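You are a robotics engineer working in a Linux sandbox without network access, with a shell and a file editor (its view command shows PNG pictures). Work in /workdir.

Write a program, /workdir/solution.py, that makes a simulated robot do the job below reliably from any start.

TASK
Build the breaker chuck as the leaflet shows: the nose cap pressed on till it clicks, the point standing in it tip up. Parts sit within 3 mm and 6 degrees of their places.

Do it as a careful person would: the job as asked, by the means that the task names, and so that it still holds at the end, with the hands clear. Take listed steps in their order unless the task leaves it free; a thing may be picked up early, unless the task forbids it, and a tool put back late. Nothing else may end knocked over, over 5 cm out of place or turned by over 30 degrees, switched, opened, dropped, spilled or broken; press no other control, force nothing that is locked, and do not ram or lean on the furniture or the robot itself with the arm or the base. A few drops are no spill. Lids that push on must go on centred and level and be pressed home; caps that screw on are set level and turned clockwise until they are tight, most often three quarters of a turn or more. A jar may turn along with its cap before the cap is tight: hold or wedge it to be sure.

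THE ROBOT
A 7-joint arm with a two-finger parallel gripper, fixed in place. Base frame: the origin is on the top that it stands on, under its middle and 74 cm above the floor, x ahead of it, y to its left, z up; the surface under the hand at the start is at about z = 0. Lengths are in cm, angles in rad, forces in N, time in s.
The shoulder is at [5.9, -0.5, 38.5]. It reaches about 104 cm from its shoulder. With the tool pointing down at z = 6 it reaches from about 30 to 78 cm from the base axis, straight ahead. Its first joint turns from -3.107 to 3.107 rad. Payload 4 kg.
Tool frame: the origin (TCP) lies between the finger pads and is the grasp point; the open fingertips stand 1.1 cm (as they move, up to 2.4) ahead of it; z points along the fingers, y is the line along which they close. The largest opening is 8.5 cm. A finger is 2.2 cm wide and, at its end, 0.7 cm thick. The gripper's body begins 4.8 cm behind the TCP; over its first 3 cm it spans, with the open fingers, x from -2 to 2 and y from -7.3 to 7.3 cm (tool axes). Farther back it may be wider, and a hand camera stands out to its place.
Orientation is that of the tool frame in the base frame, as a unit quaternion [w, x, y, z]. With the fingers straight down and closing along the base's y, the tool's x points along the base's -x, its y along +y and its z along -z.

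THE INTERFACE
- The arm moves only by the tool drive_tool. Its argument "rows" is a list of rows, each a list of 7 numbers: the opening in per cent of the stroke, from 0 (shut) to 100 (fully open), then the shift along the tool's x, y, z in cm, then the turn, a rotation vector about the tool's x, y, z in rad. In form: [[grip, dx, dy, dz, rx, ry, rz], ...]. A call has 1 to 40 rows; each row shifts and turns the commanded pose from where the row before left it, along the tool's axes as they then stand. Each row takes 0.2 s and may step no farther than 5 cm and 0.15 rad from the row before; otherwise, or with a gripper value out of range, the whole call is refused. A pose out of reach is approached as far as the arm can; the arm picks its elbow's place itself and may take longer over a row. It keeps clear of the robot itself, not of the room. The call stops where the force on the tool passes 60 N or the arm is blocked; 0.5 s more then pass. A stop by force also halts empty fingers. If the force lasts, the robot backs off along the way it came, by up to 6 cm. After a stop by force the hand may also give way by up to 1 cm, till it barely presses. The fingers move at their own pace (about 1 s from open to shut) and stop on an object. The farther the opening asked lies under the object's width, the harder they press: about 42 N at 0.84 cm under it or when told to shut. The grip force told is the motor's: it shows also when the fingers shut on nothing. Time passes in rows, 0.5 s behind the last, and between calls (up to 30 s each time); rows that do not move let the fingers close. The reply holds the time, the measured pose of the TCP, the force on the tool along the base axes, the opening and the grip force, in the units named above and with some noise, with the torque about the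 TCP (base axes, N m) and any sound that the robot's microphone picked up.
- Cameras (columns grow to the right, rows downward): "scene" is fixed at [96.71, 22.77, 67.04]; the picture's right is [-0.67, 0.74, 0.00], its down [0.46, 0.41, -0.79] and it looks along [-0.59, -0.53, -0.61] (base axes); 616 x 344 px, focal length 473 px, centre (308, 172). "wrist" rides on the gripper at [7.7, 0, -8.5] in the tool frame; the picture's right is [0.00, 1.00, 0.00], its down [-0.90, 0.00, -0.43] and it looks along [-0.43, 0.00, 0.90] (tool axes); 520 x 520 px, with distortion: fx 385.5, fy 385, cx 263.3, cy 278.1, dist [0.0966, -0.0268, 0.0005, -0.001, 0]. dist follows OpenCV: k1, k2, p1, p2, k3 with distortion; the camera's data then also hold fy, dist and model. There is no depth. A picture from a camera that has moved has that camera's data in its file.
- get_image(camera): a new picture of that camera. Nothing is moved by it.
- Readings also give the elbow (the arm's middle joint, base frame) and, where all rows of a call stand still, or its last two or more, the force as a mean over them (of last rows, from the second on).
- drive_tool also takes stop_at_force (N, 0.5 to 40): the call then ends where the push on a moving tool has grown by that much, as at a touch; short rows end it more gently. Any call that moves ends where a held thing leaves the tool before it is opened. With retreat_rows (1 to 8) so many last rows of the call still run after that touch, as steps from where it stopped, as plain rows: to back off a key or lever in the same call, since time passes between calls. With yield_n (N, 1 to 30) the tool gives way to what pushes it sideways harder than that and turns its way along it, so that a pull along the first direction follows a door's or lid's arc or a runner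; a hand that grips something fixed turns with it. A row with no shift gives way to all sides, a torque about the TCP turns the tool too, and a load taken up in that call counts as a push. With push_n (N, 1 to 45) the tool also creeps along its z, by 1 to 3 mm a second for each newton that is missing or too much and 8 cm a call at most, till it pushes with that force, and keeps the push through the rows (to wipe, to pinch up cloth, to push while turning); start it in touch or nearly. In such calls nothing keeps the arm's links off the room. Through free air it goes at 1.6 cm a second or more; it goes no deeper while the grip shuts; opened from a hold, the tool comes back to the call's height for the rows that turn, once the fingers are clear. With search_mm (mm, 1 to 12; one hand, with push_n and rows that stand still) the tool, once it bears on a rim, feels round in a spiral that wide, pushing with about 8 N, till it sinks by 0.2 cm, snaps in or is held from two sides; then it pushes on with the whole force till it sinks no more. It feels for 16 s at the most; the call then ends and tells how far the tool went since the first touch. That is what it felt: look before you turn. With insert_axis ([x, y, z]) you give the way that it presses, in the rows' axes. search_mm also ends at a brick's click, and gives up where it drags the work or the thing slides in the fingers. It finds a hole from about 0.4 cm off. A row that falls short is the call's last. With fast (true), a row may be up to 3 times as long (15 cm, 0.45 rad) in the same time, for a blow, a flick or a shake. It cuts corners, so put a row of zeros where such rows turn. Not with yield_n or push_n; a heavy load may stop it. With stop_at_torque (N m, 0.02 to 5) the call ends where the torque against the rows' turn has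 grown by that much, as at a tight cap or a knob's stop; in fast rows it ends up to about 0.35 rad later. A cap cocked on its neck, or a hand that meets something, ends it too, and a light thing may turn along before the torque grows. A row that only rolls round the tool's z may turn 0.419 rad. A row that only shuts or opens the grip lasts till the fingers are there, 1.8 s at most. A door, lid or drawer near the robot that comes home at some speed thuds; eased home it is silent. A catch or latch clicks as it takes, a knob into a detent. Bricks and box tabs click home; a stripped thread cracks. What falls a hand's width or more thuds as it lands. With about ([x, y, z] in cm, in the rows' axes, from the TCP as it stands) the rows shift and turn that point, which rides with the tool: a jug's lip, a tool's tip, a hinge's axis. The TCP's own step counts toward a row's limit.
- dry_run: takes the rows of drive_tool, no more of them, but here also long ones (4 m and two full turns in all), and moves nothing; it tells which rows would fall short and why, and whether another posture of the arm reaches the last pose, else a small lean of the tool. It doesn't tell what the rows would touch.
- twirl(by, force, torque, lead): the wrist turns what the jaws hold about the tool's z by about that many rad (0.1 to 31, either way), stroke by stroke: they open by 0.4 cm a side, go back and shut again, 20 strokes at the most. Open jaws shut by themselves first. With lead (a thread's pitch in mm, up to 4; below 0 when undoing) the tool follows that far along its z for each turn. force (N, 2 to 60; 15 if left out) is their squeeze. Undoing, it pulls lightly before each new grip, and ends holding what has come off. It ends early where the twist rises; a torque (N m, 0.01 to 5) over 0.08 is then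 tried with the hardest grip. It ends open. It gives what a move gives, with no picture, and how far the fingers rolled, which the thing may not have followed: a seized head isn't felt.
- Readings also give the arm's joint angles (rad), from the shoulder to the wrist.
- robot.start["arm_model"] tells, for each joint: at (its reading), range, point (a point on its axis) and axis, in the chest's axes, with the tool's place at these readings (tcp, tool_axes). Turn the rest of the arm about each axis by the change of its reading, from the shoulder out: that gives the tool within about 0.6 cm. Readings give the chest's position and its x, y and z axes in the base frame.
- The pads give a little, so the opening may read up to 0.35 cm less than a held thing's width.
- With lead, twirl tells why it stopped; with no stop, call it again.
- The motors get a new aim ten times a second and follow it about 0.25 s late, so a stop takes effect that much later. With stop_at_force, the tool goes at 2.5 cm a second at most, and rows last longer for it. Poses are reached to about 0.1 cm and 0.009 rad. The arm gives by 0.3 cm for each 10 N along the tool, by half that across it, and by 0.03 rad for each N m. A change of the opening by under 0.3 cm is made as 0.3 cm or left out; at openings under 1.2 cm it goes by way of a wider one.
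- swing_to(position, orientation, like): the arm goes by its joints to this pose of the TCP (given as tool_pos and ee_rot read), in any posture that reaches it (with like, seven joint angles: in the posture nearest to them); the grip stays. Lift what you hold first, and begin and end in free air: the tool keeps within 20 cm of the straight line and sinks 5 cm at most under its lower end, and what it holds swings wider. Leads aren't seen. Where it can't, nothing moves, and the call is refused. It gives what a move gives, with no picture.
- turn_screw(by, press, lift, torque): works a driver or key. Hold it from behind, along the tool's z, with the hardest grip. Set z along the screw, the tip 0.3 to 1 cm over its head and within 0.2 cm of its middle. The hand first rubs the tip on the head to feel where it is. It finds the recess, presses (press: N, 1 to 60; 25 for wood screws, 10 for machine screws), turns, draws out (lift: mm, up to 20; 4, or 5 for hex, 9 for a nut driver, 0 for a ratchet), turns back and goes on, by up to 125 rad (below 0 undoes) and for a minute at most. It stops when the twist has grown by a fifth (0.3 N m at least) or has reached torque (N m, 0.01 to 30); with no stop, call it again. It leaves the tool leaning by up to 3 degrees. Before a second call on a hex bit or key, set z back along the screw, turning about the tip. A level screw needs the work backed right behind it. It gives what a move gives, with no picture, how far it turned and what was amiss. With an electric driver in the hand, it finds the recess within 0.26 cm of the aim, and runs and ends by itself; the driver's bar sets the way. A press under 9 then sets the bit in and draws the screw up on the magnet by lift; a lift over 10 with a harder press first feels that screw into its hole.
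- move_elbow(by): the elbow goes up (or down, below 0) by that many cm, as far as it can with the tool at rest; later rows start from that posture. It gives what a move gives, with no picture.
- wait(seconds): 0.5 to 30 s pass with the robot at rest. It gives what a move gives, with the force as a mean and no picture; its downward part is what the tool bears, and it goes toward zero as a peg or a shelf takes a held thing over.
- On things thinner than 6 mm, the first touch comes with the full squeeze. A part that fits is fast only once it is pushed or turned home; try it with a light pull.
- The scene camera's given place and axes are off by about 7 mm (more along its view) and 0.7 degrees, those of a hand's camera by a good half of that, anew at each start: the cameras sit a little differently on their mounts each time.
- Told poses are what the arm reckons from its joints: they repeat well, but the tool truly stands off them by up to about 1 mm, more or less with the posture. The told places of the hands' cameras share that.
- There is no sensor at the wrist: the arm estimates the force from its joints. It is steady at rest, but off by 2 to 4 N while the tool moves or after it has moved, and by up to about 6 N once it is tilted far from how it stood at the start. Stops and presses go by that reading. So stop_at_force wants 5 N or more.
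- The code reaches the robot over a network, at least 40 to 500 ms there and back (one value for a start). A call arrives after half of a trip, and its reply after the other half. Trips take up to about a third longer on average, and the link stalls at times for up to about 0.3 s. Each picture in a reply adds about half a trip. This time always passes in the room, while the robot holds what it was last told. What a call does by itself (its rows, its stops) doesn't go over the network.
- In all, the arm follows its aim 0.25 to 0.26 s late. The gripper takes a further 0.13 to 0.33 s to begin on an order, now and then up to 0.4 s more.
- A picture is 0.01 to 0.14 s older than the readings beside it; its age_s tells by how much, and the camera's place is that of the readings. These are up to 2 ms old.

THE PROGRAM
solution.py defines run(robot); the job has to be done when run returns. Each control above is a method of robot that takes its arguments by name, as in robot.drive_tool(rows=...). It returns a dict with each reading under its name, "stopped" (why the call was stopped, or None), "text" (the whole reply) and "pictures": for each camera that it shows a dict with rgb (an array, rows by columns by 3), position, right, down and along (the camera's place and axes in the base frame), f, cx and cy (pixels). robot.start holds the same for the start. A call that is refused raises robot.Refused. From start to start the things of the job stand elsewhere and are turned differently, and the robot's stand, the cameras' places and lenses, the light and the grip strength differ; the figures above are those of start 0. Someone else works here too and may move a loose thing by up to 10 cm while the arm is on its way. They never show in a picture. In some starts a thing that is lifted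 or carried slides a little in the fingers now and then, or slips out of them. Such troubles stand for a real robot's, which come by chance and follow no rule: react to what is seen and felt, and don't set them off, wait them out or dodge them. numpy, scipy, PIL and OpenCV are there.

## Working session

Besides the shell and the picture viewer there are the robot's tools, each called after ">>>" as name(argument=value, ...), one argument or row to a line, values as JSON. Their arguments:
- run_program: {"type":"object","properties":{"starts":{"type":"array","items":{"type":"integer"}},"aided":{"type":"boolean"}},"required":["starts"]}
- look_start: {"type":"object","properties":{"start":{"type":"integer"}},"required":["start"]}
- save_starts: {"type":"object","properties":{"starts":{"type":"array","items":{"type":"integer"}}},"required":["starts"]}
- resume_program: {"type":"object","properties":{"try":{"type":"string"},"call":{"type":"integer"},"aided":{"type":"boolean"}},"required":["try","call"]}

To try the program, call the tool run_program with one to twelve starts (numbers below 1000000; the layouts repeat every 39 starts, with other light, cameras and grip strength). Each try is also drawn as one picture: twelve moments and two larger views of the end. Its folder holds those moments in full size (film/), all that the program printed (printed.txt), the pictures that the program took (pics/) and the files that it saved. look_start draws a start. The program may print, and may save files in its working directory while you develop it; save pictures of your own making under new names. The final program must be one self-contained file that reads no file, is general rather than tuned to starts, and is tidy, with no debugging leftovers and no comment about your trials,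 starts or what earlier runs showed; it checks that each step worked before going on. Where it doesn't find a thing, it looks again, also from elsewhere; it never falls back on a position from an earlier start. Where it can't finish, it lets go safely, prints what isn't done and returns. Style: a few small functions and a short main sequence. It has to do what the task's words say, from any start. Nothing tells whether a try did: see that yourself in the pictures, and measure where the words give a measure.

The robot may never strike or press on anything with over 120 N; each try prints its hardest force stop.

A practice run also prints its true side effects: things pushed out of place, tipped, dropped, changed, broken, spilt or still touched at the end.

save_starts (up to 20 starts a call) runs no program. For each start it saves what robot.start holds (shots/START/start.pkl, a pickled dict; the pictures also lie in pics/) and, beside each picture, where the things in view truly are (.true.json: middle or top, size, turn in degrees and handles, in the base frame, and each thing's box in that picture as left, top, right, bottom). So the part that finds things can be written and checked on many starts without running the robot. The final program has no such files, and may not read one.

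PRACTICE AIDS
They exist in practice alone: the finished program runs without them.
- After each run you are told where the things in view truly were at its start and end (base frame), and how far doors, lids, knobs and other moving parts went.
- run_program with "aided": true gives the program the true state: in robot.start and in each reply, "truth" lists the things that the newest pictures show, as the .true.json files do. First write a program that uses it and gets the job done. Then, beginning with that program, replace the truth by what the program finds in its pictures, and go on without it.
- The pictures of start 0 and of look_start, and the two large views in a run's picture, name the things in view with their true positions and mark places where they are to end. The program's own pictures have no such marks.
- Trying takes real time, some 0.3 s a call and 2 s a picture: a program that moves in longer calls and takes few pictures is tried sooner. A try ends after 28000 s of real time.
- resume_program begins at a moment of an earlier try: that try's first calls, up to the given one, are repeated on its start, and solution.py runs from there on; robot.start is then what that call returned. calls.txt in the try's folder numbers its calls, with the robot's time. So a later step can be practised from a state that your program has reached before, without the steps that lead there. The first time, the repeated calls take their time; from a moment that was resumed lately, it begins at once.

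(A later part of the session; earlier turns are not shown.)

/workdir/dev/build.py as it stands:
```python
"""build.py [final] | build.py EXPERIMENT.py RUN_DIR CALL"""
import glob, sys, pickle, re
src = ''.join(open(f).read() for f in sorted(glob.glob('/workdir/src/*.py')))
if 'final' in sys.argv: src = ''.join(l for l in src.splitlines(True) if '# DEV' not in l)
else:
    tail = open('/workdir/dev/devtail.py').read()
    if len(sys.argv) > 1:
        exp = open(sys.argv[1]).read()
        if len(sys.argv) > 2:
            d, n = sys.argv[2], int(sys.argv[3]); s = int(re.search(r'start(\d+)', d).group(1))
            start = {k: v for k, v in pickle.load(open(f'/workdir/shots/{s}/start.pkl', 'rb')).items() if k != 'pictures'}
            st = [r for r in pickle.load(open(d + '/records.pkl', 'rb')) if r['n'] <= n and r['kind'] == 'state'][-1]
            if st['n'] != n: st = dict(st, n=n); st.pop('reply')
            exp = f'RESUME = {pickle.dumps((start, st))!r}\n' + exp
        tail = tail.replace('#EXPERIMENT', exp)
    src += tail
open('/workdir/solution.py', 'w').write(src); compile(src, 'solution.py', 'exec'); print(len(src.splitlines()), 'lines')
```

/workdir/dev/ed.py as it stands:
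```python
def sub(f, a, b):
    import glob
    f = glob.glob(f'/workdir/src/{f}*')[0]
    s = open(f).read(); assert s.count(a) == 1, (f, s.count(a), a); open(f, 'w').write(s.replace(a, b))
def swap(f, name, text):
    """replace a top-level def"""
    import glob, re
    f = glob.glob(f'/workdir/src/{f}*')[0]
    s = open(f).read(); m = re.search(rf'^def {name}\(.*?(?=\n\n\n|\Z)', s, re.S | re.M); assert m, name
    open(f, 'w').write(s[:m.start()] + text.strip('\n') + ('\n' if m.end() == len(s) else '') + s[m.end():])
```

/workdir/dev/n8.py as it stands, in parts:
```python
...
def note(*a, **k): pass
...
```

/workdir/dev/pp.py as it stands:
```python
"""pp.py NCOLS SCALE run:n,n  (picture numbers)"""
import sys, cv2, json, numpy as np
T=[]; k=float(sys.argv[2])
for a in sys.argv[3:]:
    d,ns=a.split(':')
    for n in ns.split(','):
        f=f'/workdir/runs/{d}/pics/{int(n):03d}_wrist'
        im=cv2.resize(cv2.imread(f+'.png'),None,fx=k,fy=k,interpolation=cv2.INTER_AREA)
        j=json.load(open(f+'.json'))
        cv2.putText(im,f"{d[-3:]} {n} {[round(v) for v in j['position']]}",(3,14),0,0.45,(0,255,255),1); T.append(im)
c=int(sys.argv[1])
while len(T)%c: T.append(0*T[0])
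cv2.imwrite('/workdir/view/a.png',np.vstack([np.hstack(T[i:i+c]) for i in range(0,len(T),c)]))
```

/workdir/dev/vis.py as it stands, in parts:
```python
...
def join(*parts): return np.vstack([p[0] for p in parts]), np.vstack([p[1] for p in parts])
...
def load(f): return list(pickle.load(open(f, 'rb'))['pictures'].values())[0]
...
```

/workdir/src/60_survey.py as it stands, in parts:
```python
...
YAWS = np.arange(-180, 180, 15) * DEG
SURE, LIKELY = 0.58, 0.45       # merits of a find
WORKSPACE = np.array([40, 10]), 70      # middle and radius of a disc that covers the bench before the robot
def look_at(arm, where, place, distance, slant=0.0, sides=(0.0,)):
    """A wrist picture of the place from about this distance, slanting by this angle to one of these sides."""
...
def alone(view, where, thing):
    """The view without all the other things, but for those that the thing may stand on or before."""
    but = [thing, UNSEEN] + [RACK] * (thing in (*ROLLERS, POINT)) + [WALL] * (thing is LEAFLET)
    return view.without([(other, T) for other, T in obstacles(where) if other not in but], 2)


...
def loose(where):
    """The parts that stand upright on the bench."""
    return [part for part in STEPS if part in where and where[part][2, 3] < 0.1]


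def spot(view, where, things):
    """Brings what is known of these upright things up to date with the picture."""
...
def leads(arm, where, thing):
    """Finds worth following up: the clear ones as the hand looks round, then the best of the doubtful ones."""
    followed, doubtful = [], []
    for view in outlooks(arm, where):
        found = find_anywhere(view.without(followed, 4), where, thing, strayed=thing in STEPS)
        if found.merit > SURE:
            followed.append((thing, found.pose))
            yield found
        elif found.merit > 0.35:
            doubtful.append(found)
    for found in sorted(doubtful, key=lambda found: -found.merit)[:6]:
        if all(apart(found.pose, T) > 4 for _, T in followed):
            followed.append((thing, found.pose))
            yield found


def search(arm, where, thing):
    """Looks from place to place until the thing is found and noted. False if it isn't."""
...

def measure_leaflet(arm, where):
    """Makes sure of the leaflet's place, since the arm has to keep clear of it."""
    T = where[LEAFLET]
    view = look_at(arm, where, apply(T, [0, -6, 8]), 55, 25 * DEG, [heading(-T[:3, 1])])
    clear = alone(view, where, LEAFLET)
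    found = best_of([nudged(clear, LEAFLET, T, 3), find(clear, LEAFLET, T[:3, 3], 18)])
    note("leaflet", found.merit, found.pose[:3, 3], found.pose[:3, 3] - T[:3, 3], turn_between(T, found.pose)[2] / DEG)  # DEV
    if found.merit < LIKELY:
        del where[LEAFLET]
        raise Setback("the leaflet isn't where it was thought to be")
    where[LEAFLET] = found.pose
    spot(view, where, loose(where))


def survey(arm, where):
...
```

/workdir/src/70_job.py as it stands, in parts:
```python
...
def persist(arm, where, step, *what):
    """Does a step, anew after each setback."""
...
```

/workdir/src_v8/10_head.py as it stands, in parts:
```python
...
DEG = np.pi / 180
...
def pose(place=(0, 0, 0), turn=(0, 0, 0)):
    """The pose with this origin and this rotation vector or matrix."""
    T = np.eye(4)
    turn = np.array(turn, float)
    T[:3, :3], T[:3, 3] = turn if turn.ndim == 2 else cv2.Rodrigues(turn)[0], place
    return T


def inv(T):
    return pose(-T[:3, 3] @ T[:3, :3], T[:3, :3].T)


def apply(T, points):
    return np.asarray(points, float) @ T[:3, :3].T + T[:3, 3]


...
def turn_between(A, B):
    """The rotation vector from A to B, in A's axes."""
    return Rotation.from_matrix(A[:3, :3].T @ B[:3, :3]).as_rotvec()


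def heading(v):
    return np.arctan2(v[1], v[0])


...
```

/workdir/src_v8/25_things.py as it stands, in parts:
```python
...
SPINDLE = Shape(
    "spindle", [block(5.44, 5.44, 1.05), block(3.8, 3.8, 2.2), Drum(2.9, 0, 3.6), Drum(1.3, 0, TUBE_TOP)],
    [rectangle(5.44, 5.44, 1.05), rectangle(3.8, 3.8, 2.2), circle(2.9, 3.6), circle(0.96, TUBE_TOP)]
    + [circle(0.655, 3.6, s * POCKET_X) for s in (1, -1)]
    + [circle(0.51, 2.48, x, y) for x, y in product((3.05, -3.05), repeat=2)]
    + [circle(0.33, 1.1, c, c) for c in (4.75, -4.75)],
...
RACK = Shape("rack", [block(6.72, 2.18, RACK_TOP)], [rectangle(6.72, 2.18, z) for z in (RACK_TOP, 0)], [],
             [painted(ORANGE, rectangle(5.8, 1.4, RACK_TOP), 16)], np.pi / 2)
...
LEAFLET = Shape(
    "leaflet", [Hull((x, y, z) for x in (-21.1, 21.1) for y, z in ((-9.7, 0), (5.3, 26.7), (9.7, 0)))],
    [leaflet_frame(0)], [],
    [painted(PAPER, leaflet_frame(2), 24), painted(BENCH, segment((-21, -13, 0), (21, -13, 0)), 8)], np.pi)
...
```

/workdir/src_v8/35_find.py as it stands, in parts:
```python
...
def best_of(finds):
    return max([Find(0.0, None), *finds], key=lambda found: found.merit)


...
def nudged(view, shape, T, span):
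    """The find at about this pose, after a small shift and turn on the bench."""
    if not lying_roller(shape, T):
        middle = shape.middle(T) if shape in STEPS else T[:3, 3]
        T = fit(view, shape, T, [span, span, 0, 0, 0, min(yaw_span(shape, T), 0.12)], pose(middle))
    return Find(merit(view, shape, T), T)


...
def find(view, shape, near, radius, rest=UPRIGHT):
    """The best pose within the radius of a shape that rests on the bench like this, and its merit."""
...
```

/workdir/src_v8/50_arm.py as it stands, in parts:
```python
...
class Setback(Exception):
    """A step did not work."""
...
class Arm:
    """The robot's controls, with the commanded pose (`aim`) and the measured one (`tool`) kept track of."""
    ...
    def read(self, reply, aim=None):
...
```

```bash
cd /workdir; cat > dev/q2.py <<'EOF'
import glob; exec(''.join(open(f).read() for f in sorted(glob.glob('/workdir/src/*.py'))) + open('/workdir/dev/devtail.py').read())
import pickle, re
seen_ = {}
for f in sorted(glob.glob('/workdir/runs/0[23][0-9]_*/records.pkl') + glob.glob('/workdir/runs/040_*/records.pkl')):
    s = int(re.search(r'start(\d+)', f).group(1)) % 39
    if s in seen_: continue
    try: R = [r for r in pickle.load(open(f, 'rb')) if r['kind'] == 'state' and 'leaflet' in r['where'] and 'spindle' in r['where']]
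    except Exception: continue
    if R: w = R[0]['where']; seen_[s] = apply(inv(w['leaflet']), w['spindle'][:3, 3])[:2].round()
print(len(seen_), {k: v.tolist() for k, v in sorted(seen_.items())})
EOF
python dev/q2.py
```

```text
39 {0: [1.0, -31.0], 1: [2.0, -29.0], 2: [2.0, -30.0], 3: [11.0, -28.0], 4: [1.0, -35.0], 5: [9.0, -24.0], 6: [-1.0, -31.0], 7: [-3.0, -30.0], 8: [15.0, -25.0], 9: [-2.0, -34.0], 10: [5.0, -31.0], 11: [7.0, -28.0], 12: [3.0, -31.0], 13: [6.0, -32.0], 14: [3.0, -31.0], 15: [4.0, -29.0], 16: [-0.0, -30.0], 17: [2.0, -30.0], 18: [7.0, -25.0], 19: [-4.0, -30.0], 20: [-0.0, -33.0], 21: [8.0, -31.0], 22: [7.0, -29.0], 23: [0.0, -33.0], 24: [-7.0, -31.0], 25: [-3.0, -29.0], 26: [-0.0, -30.0], 27: [10.0, -25.0], 28: [4.0, -31.0], 29: [-2.0, -31.0], 30: [-9.0, -24.0], 31: [1.0, -31.0], 32: [-1.0, -31.0], 33: [-2.0, -31.0], 34: [6.0, -29.0], 35: [-5.0, -32.0], 36: [2.0, -27.0], 37: [-7.0, -26.0], 38: [2.0, -33.0]}
```

```bash
cd /workdir; cat > /tmp/e.py <<'EOF'
exec(open('/workdir/dev/ed.py').read())
swap('60', 'measure_leaflet', '''def measure_leaflet(arm, where):
    """Makes sure of the place of the leaflet, which faces the spindle: the arm has to keep clear of it."""
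    T = where[LEAFLET]
    view = look_at(arm, where, apply(T, [0, -6, 8]), 55, 25 * DEG, [heading(-T[:3, 1])])
    clear = alone(view, where, LEAFLET)
    finds = nudged(clear, LEAFLET, T, 3), find(clear, LEAFLET, T[:3, 3], 14)
    found = best_of(f for f in finds if f.merit and apply(inv(f.pose), where[SPINDLE][:3, 3])[1] < 0)
    note("leaflet", found.merit, *([found.pose[:3, 3], found.pose[:3, 3] - T[:3, 3], turn_between(T, found.pose)[2] / DEG] if found.merit else []))  # DEV
    if found.merit < LIKELY:
        del where[LEAFLET]
        raise Setback("the leaflet isn't where it was thought to be")
    where[LEAFLET] = found.pose
    spot(view, where, loose(where))
''')
EOF
python /tmp/e.py; sed -n 172,215p src/60_survey.py
cat > dev/x11.py <<'EOF'
def run(robot):
    arm, where = Arm(robot), {}
    persist(arm, where, survey)
    where[LEAFLET] = where[LEAFLET] @ pose([30, 0, 0])
    persist(arm, where, survey)
    print({k.name: (T[:2, 3].round(1).tolist(), round(heading(T[:3, 0]) / DEG)) for k, T in where.items() if k in (LEAFLET, RACK)}, len(where), [l for l in _LOG if '] leaflet' in l])
EOF
python dev/build.py dev/x11.py
```

```text
    del where[RACK]
    raise Setback("the point isn't seen in the rack")


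def measure_leaflet(arm, where):
    """Makes sure of the place of the leaflet, which faces the spindle: the arm has to keep clear of it."""
    T = where[LEAFLET]
    view = look_at(arm, where, apply(T, [0, -6, 8]), 55, 25 * DEG, [heading(-T[:3, 1])])
    clear = alone(view, where, LEAFLET)
    finds = nudged(clear, LEAFLET, T, 3), find(clear, LEAFLET, T[:3, 3], 14)
    found = best_of(f for f in finds if f.merit and apply(inv(f.pose), where[SPINDLE][:3, 3])[1] < 0)
    note("leaflet", found.merit, *([found.pose[:3, 3], found.pose[:3, 3] - T[:3, 3], turn_between(T, found.pose)[2] / DEG] if found.merit else []))  # DEV
    if found.merit < LIKELY:
        del where[LEAFLET]
        raise Setback("the leaflet isn't where it was thought to be")
    where[LEAFLET] = found.pose
    spot(view, where, loose(where))


def survey(arm, where):
    """Finds everything on the bench and measures the spindle closely."""
    parts = [BUFFER, SLEEVE, SPRING, RING, CAP]
    if not where:
        view = View(arm.robot.start["pictures"]["scene"])
        spot(view, where, [SPINDLE])
        spot(view, where, [RACK, LEAFLET, *parts] if SPINDLE in where else [])
    arm.rise(43 - arm.aim[2, 3])
    for thing in (SPINDLE, RACK, LEAFLET):
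        if thing not in where and not search(arm, where, thing):
            raise Setback(f"the {thing.name} is nowhere to be seen")
        if thing is SPINDLE:
            # the scene camera errs for all things much as it does for the spindle
            view, before = look_at(arm, where, where[SPINDLE][:3, 3], 55), dict(where)
            spot(view, where, [SPINDLE])
            error = before[SPINDLE][:3, 3] - where[SPINDLE][:3, 3]
            where.update({other: shifted(T, -error) for other, T in before.items() if other is not SPINDLE})
            spot(view, where, [RACK, LEAFLET, *parts])
    stock_rack(arm, where)
    calibrate(arm, where)
    measure_leaflet(arm, where)
    for part in parts:
        if part not in where:
            search(arm, where, part)
1588 lines
```

>>> run_program(
  starts=[169,20,30],
)

```text
start 169: the program ran to its end; ended at 189 s after 62 calls; force stops 0; side effects: none; picture: runs/045_start169/film.png
truly, at the start (base frame, cm): locking roller middle [20.6, 69.7, 3.4], turned -81.0 degrees; locking roller middle [21.3, 65.5, 3.4], turned -81.0 degrees; locking ring middle [5.8, 37.5, 1.1], turned -8.0 degrees; coil spring middle [27.3, 43.5, 1.2], turned -146.0 degrees; buffer ring middle [42.4, 22.4, 0.6], turned 129.0 degrees; grip sleeve middle [25.3, 33.6, 2.0], turned -33.0 degrees; short breaker point middle [19.9, 74.2, 8.4], turned -81.0 degrees; rubber nose cap middle [28.6, 60.0, 0.9], turned -56.0 degrees
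truly, at the end (base frame, cm): locking roller middle [20.6, 69.7, 3.4], turned -81.0 degrees; locking roller middle [21.3, 65.5, 3.4], turned -81.0 degrees; locking ring middle [5.8, 37.5, 1.1], turned -8.0 degrees; coil spring middle [27.3, 43.5, 1.2], turned -146.0 degrees; buffer ring middle [42.4, 22.4, 0.6], turned 129.0 degrees; grip sleeve middle [25.3, 33.6, 2.0], turned -33.0 degrees; short breaker point middle [19.9, 74.2, 8.4], turned -81.0 degrees; rubber nose cap middle [28.6, 60.0, 0.9], turned -56.0 degrees
[1] REFUSED [ 1.61  0.49 -0.2   1.15  0.09  1.51  1.35] [ 1.47  0.31 -0.1   1.43  0.05  1.19  0.67]
[41] SETBACK the leaflet isn't where it was thought to be
Trying again: the leaflet isn't where it was thought to be.
{'rack': ([20.7, 69.9], -80), 'leaflet': ([49.5, 62.3], -79)} 11 ['[21] leaflet 0.8 [49.47 62.08 -0.  ] [-0.09 -0.53 -0.  ] -0.96', '[41] leaflet 0.3 [54.52 34.62  0.  ] [-0.47  1.94 -0.  ] -0.04', '[61] leaflet 0.72 [49.5  62.34 -0.  ] [ 0.36  0.02 -0.  ] 0.19']
calls 61 cpu 31

start 20: the program ran to its end; ended at 186 s after 66 calls; force stops 0; side effects: none; picture: runs/045_start20/film.png
truly, at the start (base frame, cm): locking roller middle [40.3, 25.6, 3.4], turned 9.0 degrees; locking roller middle [44.5, 26.3, 3.4], turned 9.0 degrees; locking ring middle [72.5, 18.9, 1.1], turned 18.0 degrees; coil spring middle [70.3, 31.5, 1.2], turned -172.0 degrees; buffer ring middle [78.3, 35.9, 0.6], turned 70.0 degrees; grip sleeve middle [61.6, 39.0, 2.0], turned 89.0 degrees; short breaker point middle [35.8, 24.9, 8.4], turned 9.0 degrees; rubber nose cap middle [48.8, 36.5, 0.9], turned 13.0 degrees
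truly, at the end (base frame, cm): locking roller middle [40.3, 25.6, 3.4], turned 9.0 degrees; locking roller middle [44.5, 26.3, 3.4], turned 9.0 degrees; locking ring middle [72.5, 18.9, 1.1], turned 18.0 degrees; coil spring middle [70.3, 31.5, 1.2], turned -172.0 degrees; buffer ring middle [78.3, 35.9, 0.6], turned 70.0 degrees; grip sleeve middle [61.6, 39.0, 2.0], turned 89.0 degrees; short breaker point middle [35.8, 24.9, 8.4], turned 9.0 degrees; rubber nose cap middle [48.8, 36.5, 0.9], turned 13.0 degrees
[40] SETBACK the leaflet isn't where it was thought to be
Trying again: the leaflet isn't where it was thought to be.
{'rack': ([40.1, 25.7], 9), 'leaflet': ([55.3, 56.3], 8)} 11 ['[22] leaflet 0.52 [55.38 56.2  -0.  ] [ 0.13 -0.4  -0.  ] -0.89', '[40] leaflet 0.24 [83.14 59.73 -0.  ] [-2.08 -0.3  -0.  ] -0.04', '[66] leaflet 0.58 [55.27 56.25 -0.  ] [-0.26 -1.56 -0.  ] 1.08']
calls 66 cpu 37

start 30: the program ran to its end; ended at 161 s after 55 calls; force stops 0; side effects: none; picture: runs/045_start30/film.png
truly, at the start (base frame, cm): locking roller middle [35.3, 35.6, 3.4], turned 9.0 degrees; locking roller middle [39.5, 36.3, 3.4], turned 9.0 degrees; locking ring middle [70.1, 41.6, 1.1], turned -43.0 degrees; coil spring middle [45.5, 43.2, 1.2], turned -45.0 degrees; buffer ring middle [61.4, 44.6, 0.6], turned 26.0 degrees; grip sleeve middle [62.2, 22.8, 2.0], turned -170.0 degrees; short breaker point middle [30.8, 34.9, 8.4], turned 9.0 degrees; rubber nose cap middle [53.0, 22.6, 0.9], turned 42.0 degrees
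truly, at the end (base frame, cm): locking ring middle [70.1, 41.6, 1.1], turned -43.0 degrees; coil spring middle [45.5, 43.2, 1.2], turned -45.0 degrees; buffer ring middle [61.4, 44.6, 0.6], turned 26.0 degrees; grip sleeve middle [62.2, 22.8, 2.0], turned -170.0 degrees; short breaker point middle [30.8, 34.9, 8.4], turned 9.0 degrees; rubber nose cap middle [53.0, 22.6, 0.9], turned 42.0 degrees
[38] SETBACK the leaflet isn't where it was thought to be
Trying again: the leaflet isn't where it was thought to be.
{'rack': ([35.1, 35.6], 9), 'leaflet': ([60.1, 63.0], 10)} 11 ['[20] leaflet 0.87 [60.44 63.03 -0.  ] [ 0.46  0.21 -0.  ] 0.08', '[38] leaflet 0.26 [87.74 67.8  -0.  ] [-2.34 -0.43 -0.  ] 0.14', '[55] leaflet 0.79 [60.11 62.98 -0.  ] [-0.38  0.03 -0.  ] 0.37']
calls 55 cpu 32
```

```bash
cd /workdir; cat > /tmp/e.py <<'EOF'
exec(open('/workdir/dev/ed.py').read())
sub('60', 'SURE, LIKELY = 0.58, 0.45       # merits of a find', 'SURE, LIKELY, POSSIBLE = 0.58, 0.45, 0.35       # merits of a find')
sub('60', 'elif found.merit > 0.35:', 'elif found.merit > POSSIBLE:')
sub('60', '''    if found.merit < LIKELY:
        del where[LEAFLET]''', '''    if found.merit < POSSIBLE:
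        del where[LEAFLET]''')
EOF
python /tmp/e.py
cat > dev/x11.py <<'EOF'
def run(robot):
    arm, where = Arm(robot), {}
    persist(arm, where, survey)
    print(len(where), [l for l in _LOG if '] leaflet' in l])
EOF
python dev/build.py
```

```text
1582 lines
```

>>> run_program(
  starts=[204,205,206,207,208,209,210,211,212,213,214,215],
)

```text
start 204: the program ran to its end; ended at 446 s after 223 calls; force stops 0; side effects: none; picture: runs/046_start204/film.png
truly, at the start (base frame, cm): locking roller middle [25.3, 25.6, 3.4], turned 9.0 degrees; locking roller middle [29.5, 26.3, 3.4], turned 9.0 degrees; locking ring middle [32.7, 38.0, 1.1], turned -167.0 degrees; coil spring middle [72.8, 24.8, 1.2], turned -80.0 degrees; buffer ring middle [44.3, 37.7, 0.6], turned 109.0 degrees; grip sleeve middle [81.1, 35.0, 2.0], turned -12.0 degrees; short breaker point middle [20.8, 24.9, 8.4], turned 9.0 degrees; rubber nose cap middle [59.4, 30.0, 0.9], turned 62.0 degrees; chuck leaflet middle [39.4, 55.3, 13.3], turned 6.0 degrees
truly, at the end (base frame, cm): locking ring middle [44.4, 24.6, 4.7], turned 172.0 degrees; grip sleeve middle [44.5, 24.7, 7.7], turned 103.0 degrees; short breaker point middle [44.5, 24.6, 14.0], turned -81.0 degrees; rubber nose cap middle [44.5, 24.6, 10.7], turned 70.0 degrees; chuck leaflet middle [39.4, 55.3, 13.3], turned 6.0 degrees
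The chuck is built.
calls 223 cpu 38

start 205: the program ran to its end; ended at 480 s after 245 calls; force stops 0; side effects: none; picture: runs/046_start205/film.png
truly, at the start (base frame, cm): locking roller middle [30.3, 25.6, 3.4], turned 9.0 degrees; locking ring middle [77.8, 23.8, 1.1], turned 118.0 degrees; coil spring middle [64.8, 35.6, 1.2], turned 176.0 degrees; buffer ring middle [42.3, 37.3, 0.6], turned 4.0 degrees; grip sleeve middle [50.9, 11.8, 2.0], turned -172.0 degrees; short breaker point middle [25.8, 24.9, 8.4], turned 9.0 degrees; rubber nose cap middle [30.7, 5.9, 0.9], turned 106.0 degrees; chuck leaflet middle [41.6, 55.6, 13.3], turned 7.0 degrees; circuit board middle [-15.4, 28.5, 0.7], turned 12.0 degrees
truly, at the end (base frame, cm): locking ring middle [49.5, 24.7, 4.7], turned 145.0 degrees; grip sleeve middle [49.5, 24.7, 7.7], turned -179.0 degrees; short breaker point middle [49.5, 24.6, 14.0], turned -82.0 degrees; rubber nose cap middle [49.5, 24.6, 10.7], turned -155.0 degrees
[78] SETBACK the locking ring isn't between the fingers 
Trying again: the locking ring isn't between the fingers.
The chuck is built.
calls 245 cpu 51

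start 206: the program ran to its end; ended at 645 s after 293 calls; force stops 0; side effects: none; picture: runs/046_start206/film.png
truly, at the start (base frame, cm): locking roller middle [36.0, 14.4, 3.4], turned -36.0 degrees; locking roller middle [39.4, 11.9, 3.4], turned -36.0 degrees; locking ring middle [81.2, -9.6, 1.1], turned 156.0 degrees; coil spring middle [42.6, 4.8, 1.2], turned 65.0 degrees; buffer ring middle [56.8, -15.2, 0.6], turned 41.0 degrees; grip sleeve middle [64.6, -3.8, 2.0], turned 70.0 degrees; short breaker point middle [32.3, 17.1, 8.4], turned -36.0 degrees; rubber nose cap middle [34.4, 0.0, 0.9], turned -146.0 degrees; chuck leaflet middle [64.2, 22.8, 13.3], turned -48.0 degrees
truly, at the end (base frame, cm): locking ring middle [48.9, 0.1, 4.7], turned -90.0 degrees; grip sleeve middle [48.9, 0.2, 7.7], turned 154.0 degrees; short breaker point middle [48.8, 0.1, 14.0], turned -85.0 degrees; rubber nose cap middle [48.9, 0.1, 10.7], turned -152.0 degrees
[111] SETBACK the coil spring slipped in the fingers 
Trying again: the coil spring slipped in the fingers.
[134] SETBACK the coil spring slipped in the fingers 
Trying again: the coil spring slipped in the fingers.
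[268] SETBACK the point isn't where it should be in the hand 
Trying again: the point isn't where it should be in the hand.
The chuck is built.
calls 293 cpu 54

start 207: the program ran to its end; ended at 537 s after 229 calls; force stops 0; side effects: none; picture: runs/046_start207/film.png
truly, at the start (base frame, cm): locking roller middle [30.3, 25.6, 3.4], turned 9.0 degrees; locking roller middle [34.5, 26.3, 3.4], turned 9.0 degrees; locking ring middle [61.4, 18.4, 1.1], turned -89.0 degrees; coil spring middle [40.3, 17.3, 1.2], turned 178.0 degrees; buffer ring middle [44.6, 36.2, 0.6], turned -87.0 degrees; grip sleeve middle [73.7, 13.3, 2.0], turned -152.0 degrees; short breaker point middle [25.8, 24.9, 8.4], turned 9.0 degrees; rubber nose cap middle [61.2, 30.5, 0.9], turned -171.0 degrees
truly, at the end (base frame, cm): locking ring middle [49.6, 24.6, 4.7], turned -50.0 degrees; grip sleeve middle [49.5, 24.5, 7.7], turned -114.0 degrees; short breaker point middle [49.5, 24.6, 14.0], turned -81.0 degrees; rubber nose cap middle [49.5, 24.6, 10.7], turned -178.0 degrees
The chuck is built.
calls 229 cpu 41

start 208: the program ran to its end; ended at 616 s after 267 calls; force stops 0; side effects: none; picture: runs/046_start208/film.png
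truly, at the start (base frame, cm): locking roller middle [20.6, 69.7, 3.4], turned -81.0 degrees; locking roller middle [21.3, 65.5, 3.4], turned -81.0 degrees; locking ring middle [5.8, 37.5, 1.1], turned -8.0 degrees; coil spring middle [27.3, 43.5, 1.2], turned -146.0 degrees; buffer ring middle [42.4, 22.4, 0.6], turned 129.0 degrees; grip sleeve middle [25.3, 33.6, 2.0], turned -33.0 degrees; short breaker point middle [19.9, 74.2, 8.4], turned -81.0 degrees; rubber nose cap middle [28.6, 60.0, 0.9], turned -56.0 degrees
truly, at the end (base frame, cm): locking ring middle [19.7, 50.5, 4.7], turned 1.0 degrees; grip sleeve middle [19.5, 50.5, 7.7], turned -62.0 degrees; short breaker point middle [19.6, 50.5, 14.0], turned -69.0 degrees; rubber nose cap middle [19.6, 50.5, 10.7], turned -48.0 degrees; chuck leaflet middle [49.4, 62.1, 13.3], turned -79.0 degrees
[166] SETBACK the grip sleeve slipped in the fingers 
Trying again: the grip sleeve slipped in the fingers.
[242] SETBACK the point slipped in the fingers 
Trying again: the point slipped in the fingers.
The chuck is built.
calls 267 cpu 56

start 209: the program ran to its end; ended at 436 s after 227 calls; force stops 0; side effects: none; picture: runs/046_start209/film.png
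truly, at the start (base frame, cm): locking roller middle [25.3, 30.6, 3.4], turned 9.0 degrees; locking ring middle [56.8, 28.0, 1.1], turned 62.0 degrees; coil spring middle [65.0, 43.3, 1.2], turned 148.0 degrees; buffer ring middle [53.3, 38.6, 0.6], turned 163.0 degrees; grip sleeve middle [76.0, 45.4, 2.0], turned -102.0 degrees; short breaker point middle [20.8, 29.9, 8.4], turned 9.0 degrees; rubber nose cap middle [25.5, 38.6, 0.9], turned 6.0 degrees
truly, at the end (base frame, cm): locking ring middle [44.6, 29.6, 4.7], turned 27.0 degrees; grip sleeve middle [44.4, 29.5, 7.7], turned 147.0 degrees; short breaker point middle [44.5, 29.6, 14.0], turned -66.0 degrees; rubber nose cap middle [44.5, 29.6, 10.7], turned 0.0 degrees
The chuck is built.
calls 227 cpu 39

start 210: the program ran to its end; ended at 440 s after 232 calls; force stops 0; side effects: none; picture: runs/046_start210/film.png
truly, at the start (base frame, cm): locking roller middle [35.3, 25.6, 3.4], turned 9.0 degrees; locking roller middle [39.5, 26.3, 3.4], turned 9.0 degrees; locking ring middle [69.7, 36.5, 1.1], turned 0.0 degrees; coil spring middle [46.4, 30.1, 1.2], turned 153.0 degrees; buffer ring middle [66.0, 27.2, 0.6], turned -143.0 degrees; grip sleeve middle [79.1, 42.5, 2.0], turned -134.0 degrees; short breaker point middle [30.8, 24.9, 8.4], turned 9.0 degrees; rubber nose cap middle [45.1, 7.0, 0.9], turned 153.0 degrees; chuck leaflet middle [48.9, 53.8, 13.3], turned 3.0 degrees
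truly, at the end (base frame, cm): locking ring middle [54.6, 24.6, 4.7], turned -6.0 degrees; grip sleeve middle [54.6, 24.6, 7.7], turned 130.0 degrees; short breaker point middle [54.5, 24.6, 14.0], turned -81.0 degrees; rubber nose cap middle [54.5, 24.6, 10.7], turned 117.0 degrees
The chuck is built.
calls 232 cpu 37

start 211: the program ran to its end; ended at 491 s after 260 calls; force stops 0; side effects: none; picture: runs/046_start211/film.png
truly, at the start (base frame, cm): locking roller middle [30.3, 30.6, 3.4], turned 9.0 degrees; locking roller middle [34.5, 31.3, 3.4], turned 9.0 degrees; locking ring middle [55.8, 39.6, 1.1], turned -18.0 degrees; coil spring middle [58.1, 21.1, 1.2], turned -61.0 degrees; buffer ring middle [76.2, 41.7, 0.6], turned -7.0 degrees; grip sleeve middle [64.5, 40.1, 2.0], turned -167.0 degrees; short breaker point middle [25.8, 29.9, 8.4], turned 9.0 degrees; rubber nose cap middle [70.2, 21.1, 0.9], turned -150.0 degrees
truly, at the end (base frame, cm): locking ring middle [49.5, 29.6, 4.7], turned -24.0 degrees; grip sleeve middle [49.6, 29.7, 7.7], turned 173.0 degrees; short breaker point middle [49.5, 29.6, 14.0], turned -81.0 degrees; rubber nose cap middle [49.5, 29.6, 10.7], turned -141.0 degrees
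[129] SETBACK the buffer ring isn't between the fingers 
Trying again: the buffer ring isn't between the fingers.
The chuck is built.
calls 260 cpu 48

start 212: the program ran to its end; ended at 653 s after 280 calls; force stops 0; side effects: none; picture: runs/046_start212/film.png
truly, at the start (base frame, cm): locking roller middle [30.3, 30.6, 3.4], turned 9.0 degrees; locking roller middle [34.5, 31.3, 3.4], turned 9.0 degrees; locking ring middle [64.6, 35.6, 1.1], turned -165.0 degrees; coil spring middle [52.0, 19.2, 1.2], turned 77.0 degrees; buffer ring middle [70.8, 22.7, 0.6], turned 151.0 degrees; grip sleeve middle [42.2, 38.8, 2.0], turned -130.0 degrees; short breaker point middle [25.8, 29.9, 8.4], turned 9.0 degrees; rubber nose cap middle [63.0, 19.6, 0.9], turned -33.0 degrees; chuck leaflet middle [42.6, 60.4, 13.3], turned 9.0 degrees
truly, at the end (base frame, cm): locking ring middle [49.6, 29.6, 4.7], turned -156.0 degrees; grip sleeve middle [49.5, 29.7, 7.7], turned -151.0 degrees; short breaker point middle [49.5, 29.6, 14.0], turned -81.0 degrees; rubber nose cap middle [49.5, 29.6, 10.7], turned -25.0 degrees
[60] SETBACK the second locking roller slipped in the fingers 
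Trying again: the second locking roller slipped in the fingers.
[85] SETBACK the second locking roller slipped in the fingers 
Trying again: the second locking roller slipped in the fingers.
The chuck is built.
calls 280 cpu 47

start 213: the program ran to its end; ended at 444 s after 235 calls; force stops 0; side effects: none; picture: runs/046_start213/film.png
truly, at the start (base frame, cm): locking roller middle [25.3, 25.6, 3.4], turned 9.0 degrees; locking roller middle [29.5, 26.3, 3.4], turned 9.0 degrees; locking ring middle [53.0, 31.3, 1.1], turned 79.0 degrees; coil spring middle [37.0, 15.3, 1.2], turned -86.0 degrees; buffer ring middle [61.8, 25.7, 0.6], turned 4.0 degrees; grip sleeve middle [68.5, 56.8, 2.0], turned -12.0 degrees; short breaker point middle [20.8, 24.9, 8.4], turned 9.0 degrees; rubber nose cap middle [34.4, 21.4, 0.9], turned -162.0 degrees
truly, at the end (base frame, cm): locking ring middle [44.5, 24.7, 4.7], turned 133.0 degrees; grip sleeve middle [44.6, 24.6, 7.7], turned 42.0 degrees; short breaker point middle [44.5, 24.6, 14.0], turned -81.0 degrees; rubber nose cap middle [44.5, 24.6, 10.7], turned -168.0 degrees; chuck leaflet middle [38.1, 48.9, 13.3], turned 0.0 degrees
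The chuck is built.
calls 235 cpu 41

start 214: the program ran to its end; ended at 428 s after 228 calls; force stops 0; side effects: none; picture: runs/046_start214/film.png
truly, at the start (base frame, cm): locking roller middle [39.4, 11.9, 3.4], turned -36.0 degrees; locking ring middle [54.6, -12.4, 1.1], turned 128.0 degrees; coil spring middle [54.5, 11.3, 1.2], turned 26.0 degrees; buffer ring middle [70.6, -18.9, 0.6], turned -177.0 degrees; grip sleeve middle [78.2, -11.0, 2.0], turned 36.0 degrees; short breaker point middle [32.3, 17.1, 8.4], turned -36.0 degrees; rubber nose cap middle [40.8, 22.6, 0.9], turned 122.0 degrees; chuck leaflet middle [69.4, 21.8, 13.3], turned -35.0 degrees
truly, at the end (base frame, cm): locking ring middle [48.9, 0.2, 4.7], turned -178.0 degrees; grip sleeve middle [48.9, 0.2, 7.7], turned 135.0 degrees; short breaker point middle [48.9, 0.1, 14.0], turned -96.0 degrees; rubber nose cap middle [48.9, 0.1, 10.7], turned 86.0 degrees
The chuck is built.
calls 228 cpu 38

start 215: the program ran to its end; ended at 455 s after 243 calls; force stops 0; side effects: none; picture: runs/046_start215/film.png
truly, at the start (base frame, cm): locking roller middle [40.3, 25.6, 3.4], turned 9.0 degrees; locking roller middle [44.5, 26.3, 3.4], turned 9.0 degrees; locking ring middle [72.5, 18.9, 1.1], turned 18.0 degrees; coil spring middle [70.3, 31.5, 1.2], turned -172.0 degrees; buffer ring middle [78.3, 35.9, 0.6], turned 70.0 degrees; grip sleeve middle [61.6, 39.0, 2.0], turned 89.0 degrees; short breaker point middle [35.8, 24.9, 8.4], turned 9.0 degrees; rubber nose cap middle [48.8, 36.5, 0.9], turned 13.0 degrees
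truly, at the end (base frame, cm): locking ring middle [59.5, 24.7, 4.7], turned 12.0 degrees; grip sleeve middle [59.5, 24.7, 7.7], turned 68.0 degrees; short breaker point middle [59.5, 24.6, 14.0], turned 61.0 degrees; rubber nose cap middle [59.5, 24.6, 10.7], turned -7.0 degrees
The chuck is built.
calls 243 cpu 40
```

```bash
cd /workdir; grep -h "] leaflet" runs/046_*/log.txt; grep -h "HEARD" runs/046_*/log.txt | cut -d' ' -f2- | sort | uniq -c; python dev/sheet.py 046
```

```text
[21] leaflet 0.79 [39.44 55.01 -0.  ] [-0.78  0.26 -0.  ] 1.05
[21] leaflet 0.85 [41.39 55.42 -0.  ] [ 0.75 -0.47 -0.  ] -2.49
[22] leaflet 0.73 [64.31 23.02 -0.  ] [ 0.08 -0.54 -0.  ] -0.8
[22] leaflet 0.84 [42.24 54.32 -0.  ] [-0.68 -0.33 -0.  ] -0.17
[21] leaflet 0.79 [49.6  62.27 -0.  ] [-0.27  1.41 -0.  ] 1.88
[20] leaflet 0.92 [31.24 58.89 -0.  ] [ 0.12 -0.9  -0.  ] -0.51
[21] leaflet 0.66 [49.15 53.89 -0.  ] [ 0.44  0.3  -0.  ] -1.17
[21] leaflet 0.89 [44.24 58.6  -0.  ] [ 0.83 -0.25 -0.  ] -0.16
[21] leaflet 0.76 [42.76 60.44 -0.  ] [-0.64  0.28 -0.  ] 2.65
[20] leaflet 0.78 [37.9  48.89 -0.  ] [ 0.21  0.32 -0.  ] -1.35
[21] leaflet 0.72 [69.3  21.86  0.  ] [-0.24 -0.09 -0.  ] 0.07
[22] leaflet 0.92 [55.39 56.09 -0.  ] [ 0.69 -0.4  -0.  ] 0.69
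     12 HEARD snap
      1 HEARD thud
      1 HEARD thud, thud
```

View /workdir/view/a.png

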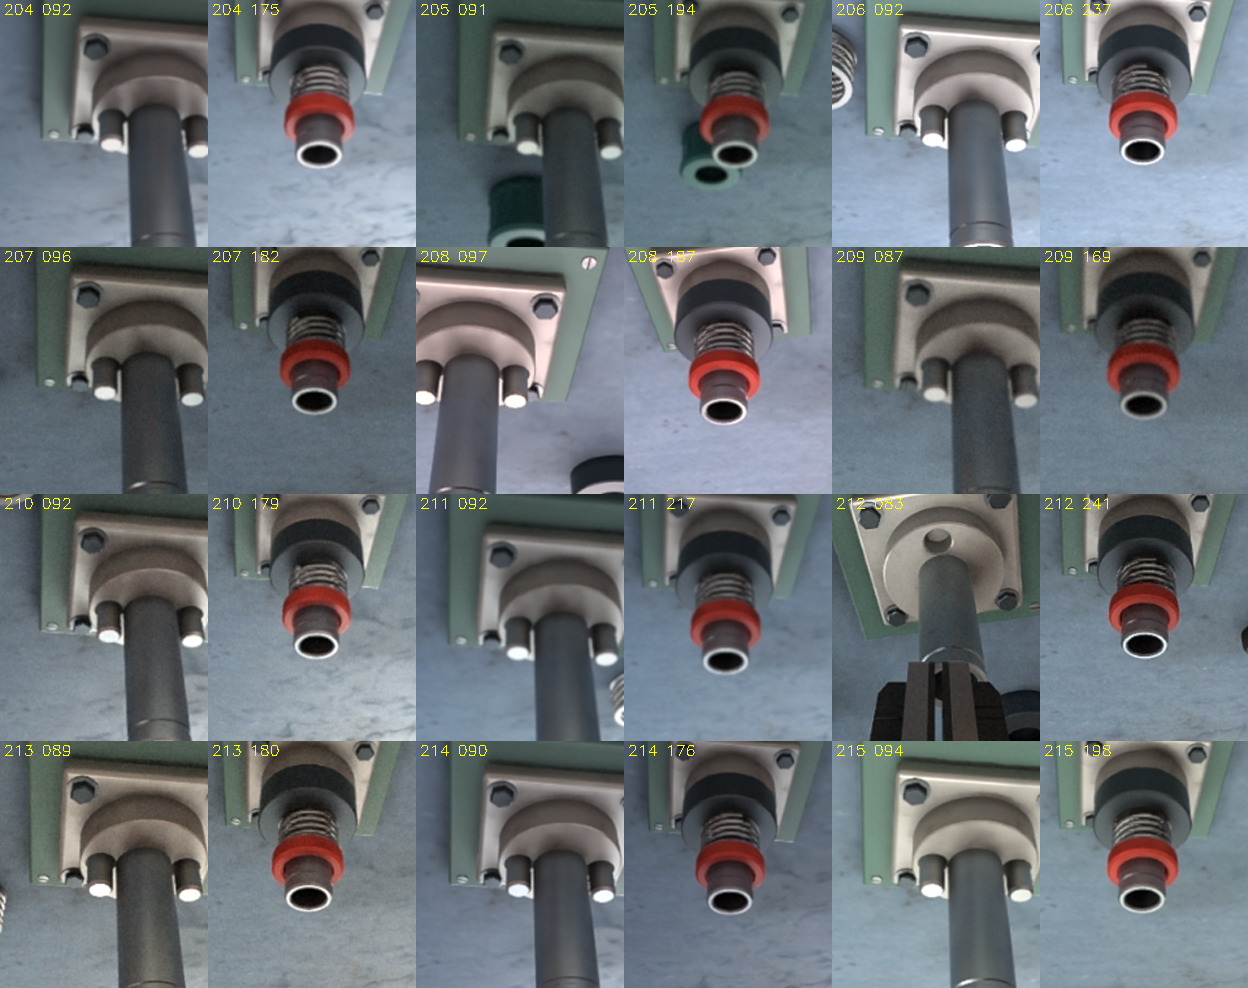

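```bash
cd /workdir; grep -n "check\|SETBACK\|HEARD" runs/046_start212/log.txt | head; cat dev/sheet.py; ls runs/046_start212/pics | grep png | tr '\n' ' '
```

```text
56:[47] check first locking roller 0.7 [0.27]
64:[60] HEARD thud, thud
66:[60] SETBACK the second locking roller slipped in the fingers 
90:[85] SETBACK the second locking roller slipped in the fingers 
116:[125] check second locking roller 0.72 [0.36]
134:[150] check locking ring 0.65 [0.49]
150:[178] check coil spring 0.73 [0.42]
166:[202] check buffer ring 0.83 [0.55]
182:[226] check grip sleeve 0.77 [0.39]
198:[250] check nose cap 0.82 [0.6]
"""sheet.py BATCH : the last slanted check picture of the rollers and of the buffer ring (with the spring), for each try"""
import sys, glob, json, re, numpy as np, cv2
tiles=[]
for d in sorted(glob.glob(f'/workdir/runs/{sys.argv[1]}_start*'), key=lambda d:int(d.split('start')[-1])):
    P=[]
    for f in sorted(glob.glob(d+'/pics/*_wrist.json')):
        j=json.load(open(f)); P.append((f,np.array(j['position']),np.array(j['along'])))
    f,p,a=P[-1]; c=p+a*(14-p[2])/a[2]
    row=[]
    for z,off in ((3.8,2.0),(8.65,0)):
        ok=[f for f,p,a in P if abs(np.linalg.norm((p+a*(z-p[2])/a[2]-c)[:2])-off)<0.35 and 0.3<-a[2]<0.95 and 21<(z-p[2])/a[2]<36]
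        if z<4:
            ok=[f for f in ok if int(f.split("/")[-1][:3])<150] or ok
            later=[f for f,p,a in P if np.linalg.norm((p+a*(4.65-p[2])/a[2]-c)[:2])<0.25 and 0.3<-a[2]<0.9 and f>ok[0]] if ok else []
            ok=[f for f in ok if not later or f<later[0]]
        im=cv2.imread(ok[-1][:-5]+'.png')[278-95:278+95,263-80:263+80] if ok else np.zeros((190,160,3),np.uint8)
        im=cv2.resize(im,None,fx=1.3,fy=1.3,interpolation=cv2.INTER_CUBIC)
        cv2.putText(im,d.split('start')[-1]+(' '+ok[-1].split('/')[-1][:3] if ok else ''),(3,14),0,0.5,(0,255,255),1); row.append(im)
    tiles.append(np.hstack(row))
while len(tiles)%3: tiles.append(0*tiles[0])
cv2.imwrite('/workdir/view/a.png',np.vstack([np.hstack(tiles[i:i+3]) for i in range(0,len(tiles),3)]))
000_scene.png 000_wrist.png 005_wrist.png 008_wrist.png 010_wrist.png 015_wrist.png 019_wrist.png 023_wrist.png 029_wrist.png 034_wrist.png 044_wrist.png 047_wrist.png 052_wrist.png 063_wrist.png 067_wrist.png 076_wrist.png 083_wrist.png 088_wrist.png 090_wrist.png 095_wrist.png 100_wrist.png 108_wrist.png 113_wrist.png 118_wrist.png 121_wrist.png 126_wrist.png 130_wrist.png 138_wrist.png 143_wrist.png 147_wrist.png 157_wrist.png 160_wrist.png 165_wrist.png 169_wrist.png 172_wrist.png 175_wrist.png 185_wrist.png 191_wrist.png 196_wrist.png 200_wrist.png 203_wrist.png 206_wrist.png 216_wrist.png 219_wrist.png 223_wrist.png 227_wrist.png 231_wrist.png 233_wrist.png 241_wrist.png 245_wrist.png 249_wrist.png 253_wrist.png 256_wrist.png 258_wrist.png 267_wrist.png 270_wrist.png 275_wrist.png 279_wrist.png 282_wrist.png 284_wrist.png 293_wrist.png 302_wrist.png 309_wrist.png 312_wrist.png 314_wrist.png 324_wrist.png 
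```

```bash
cd /workdir; python dev/pp.py 3 0.8 046_start212:157,160,165
```

```text
(no output)
```

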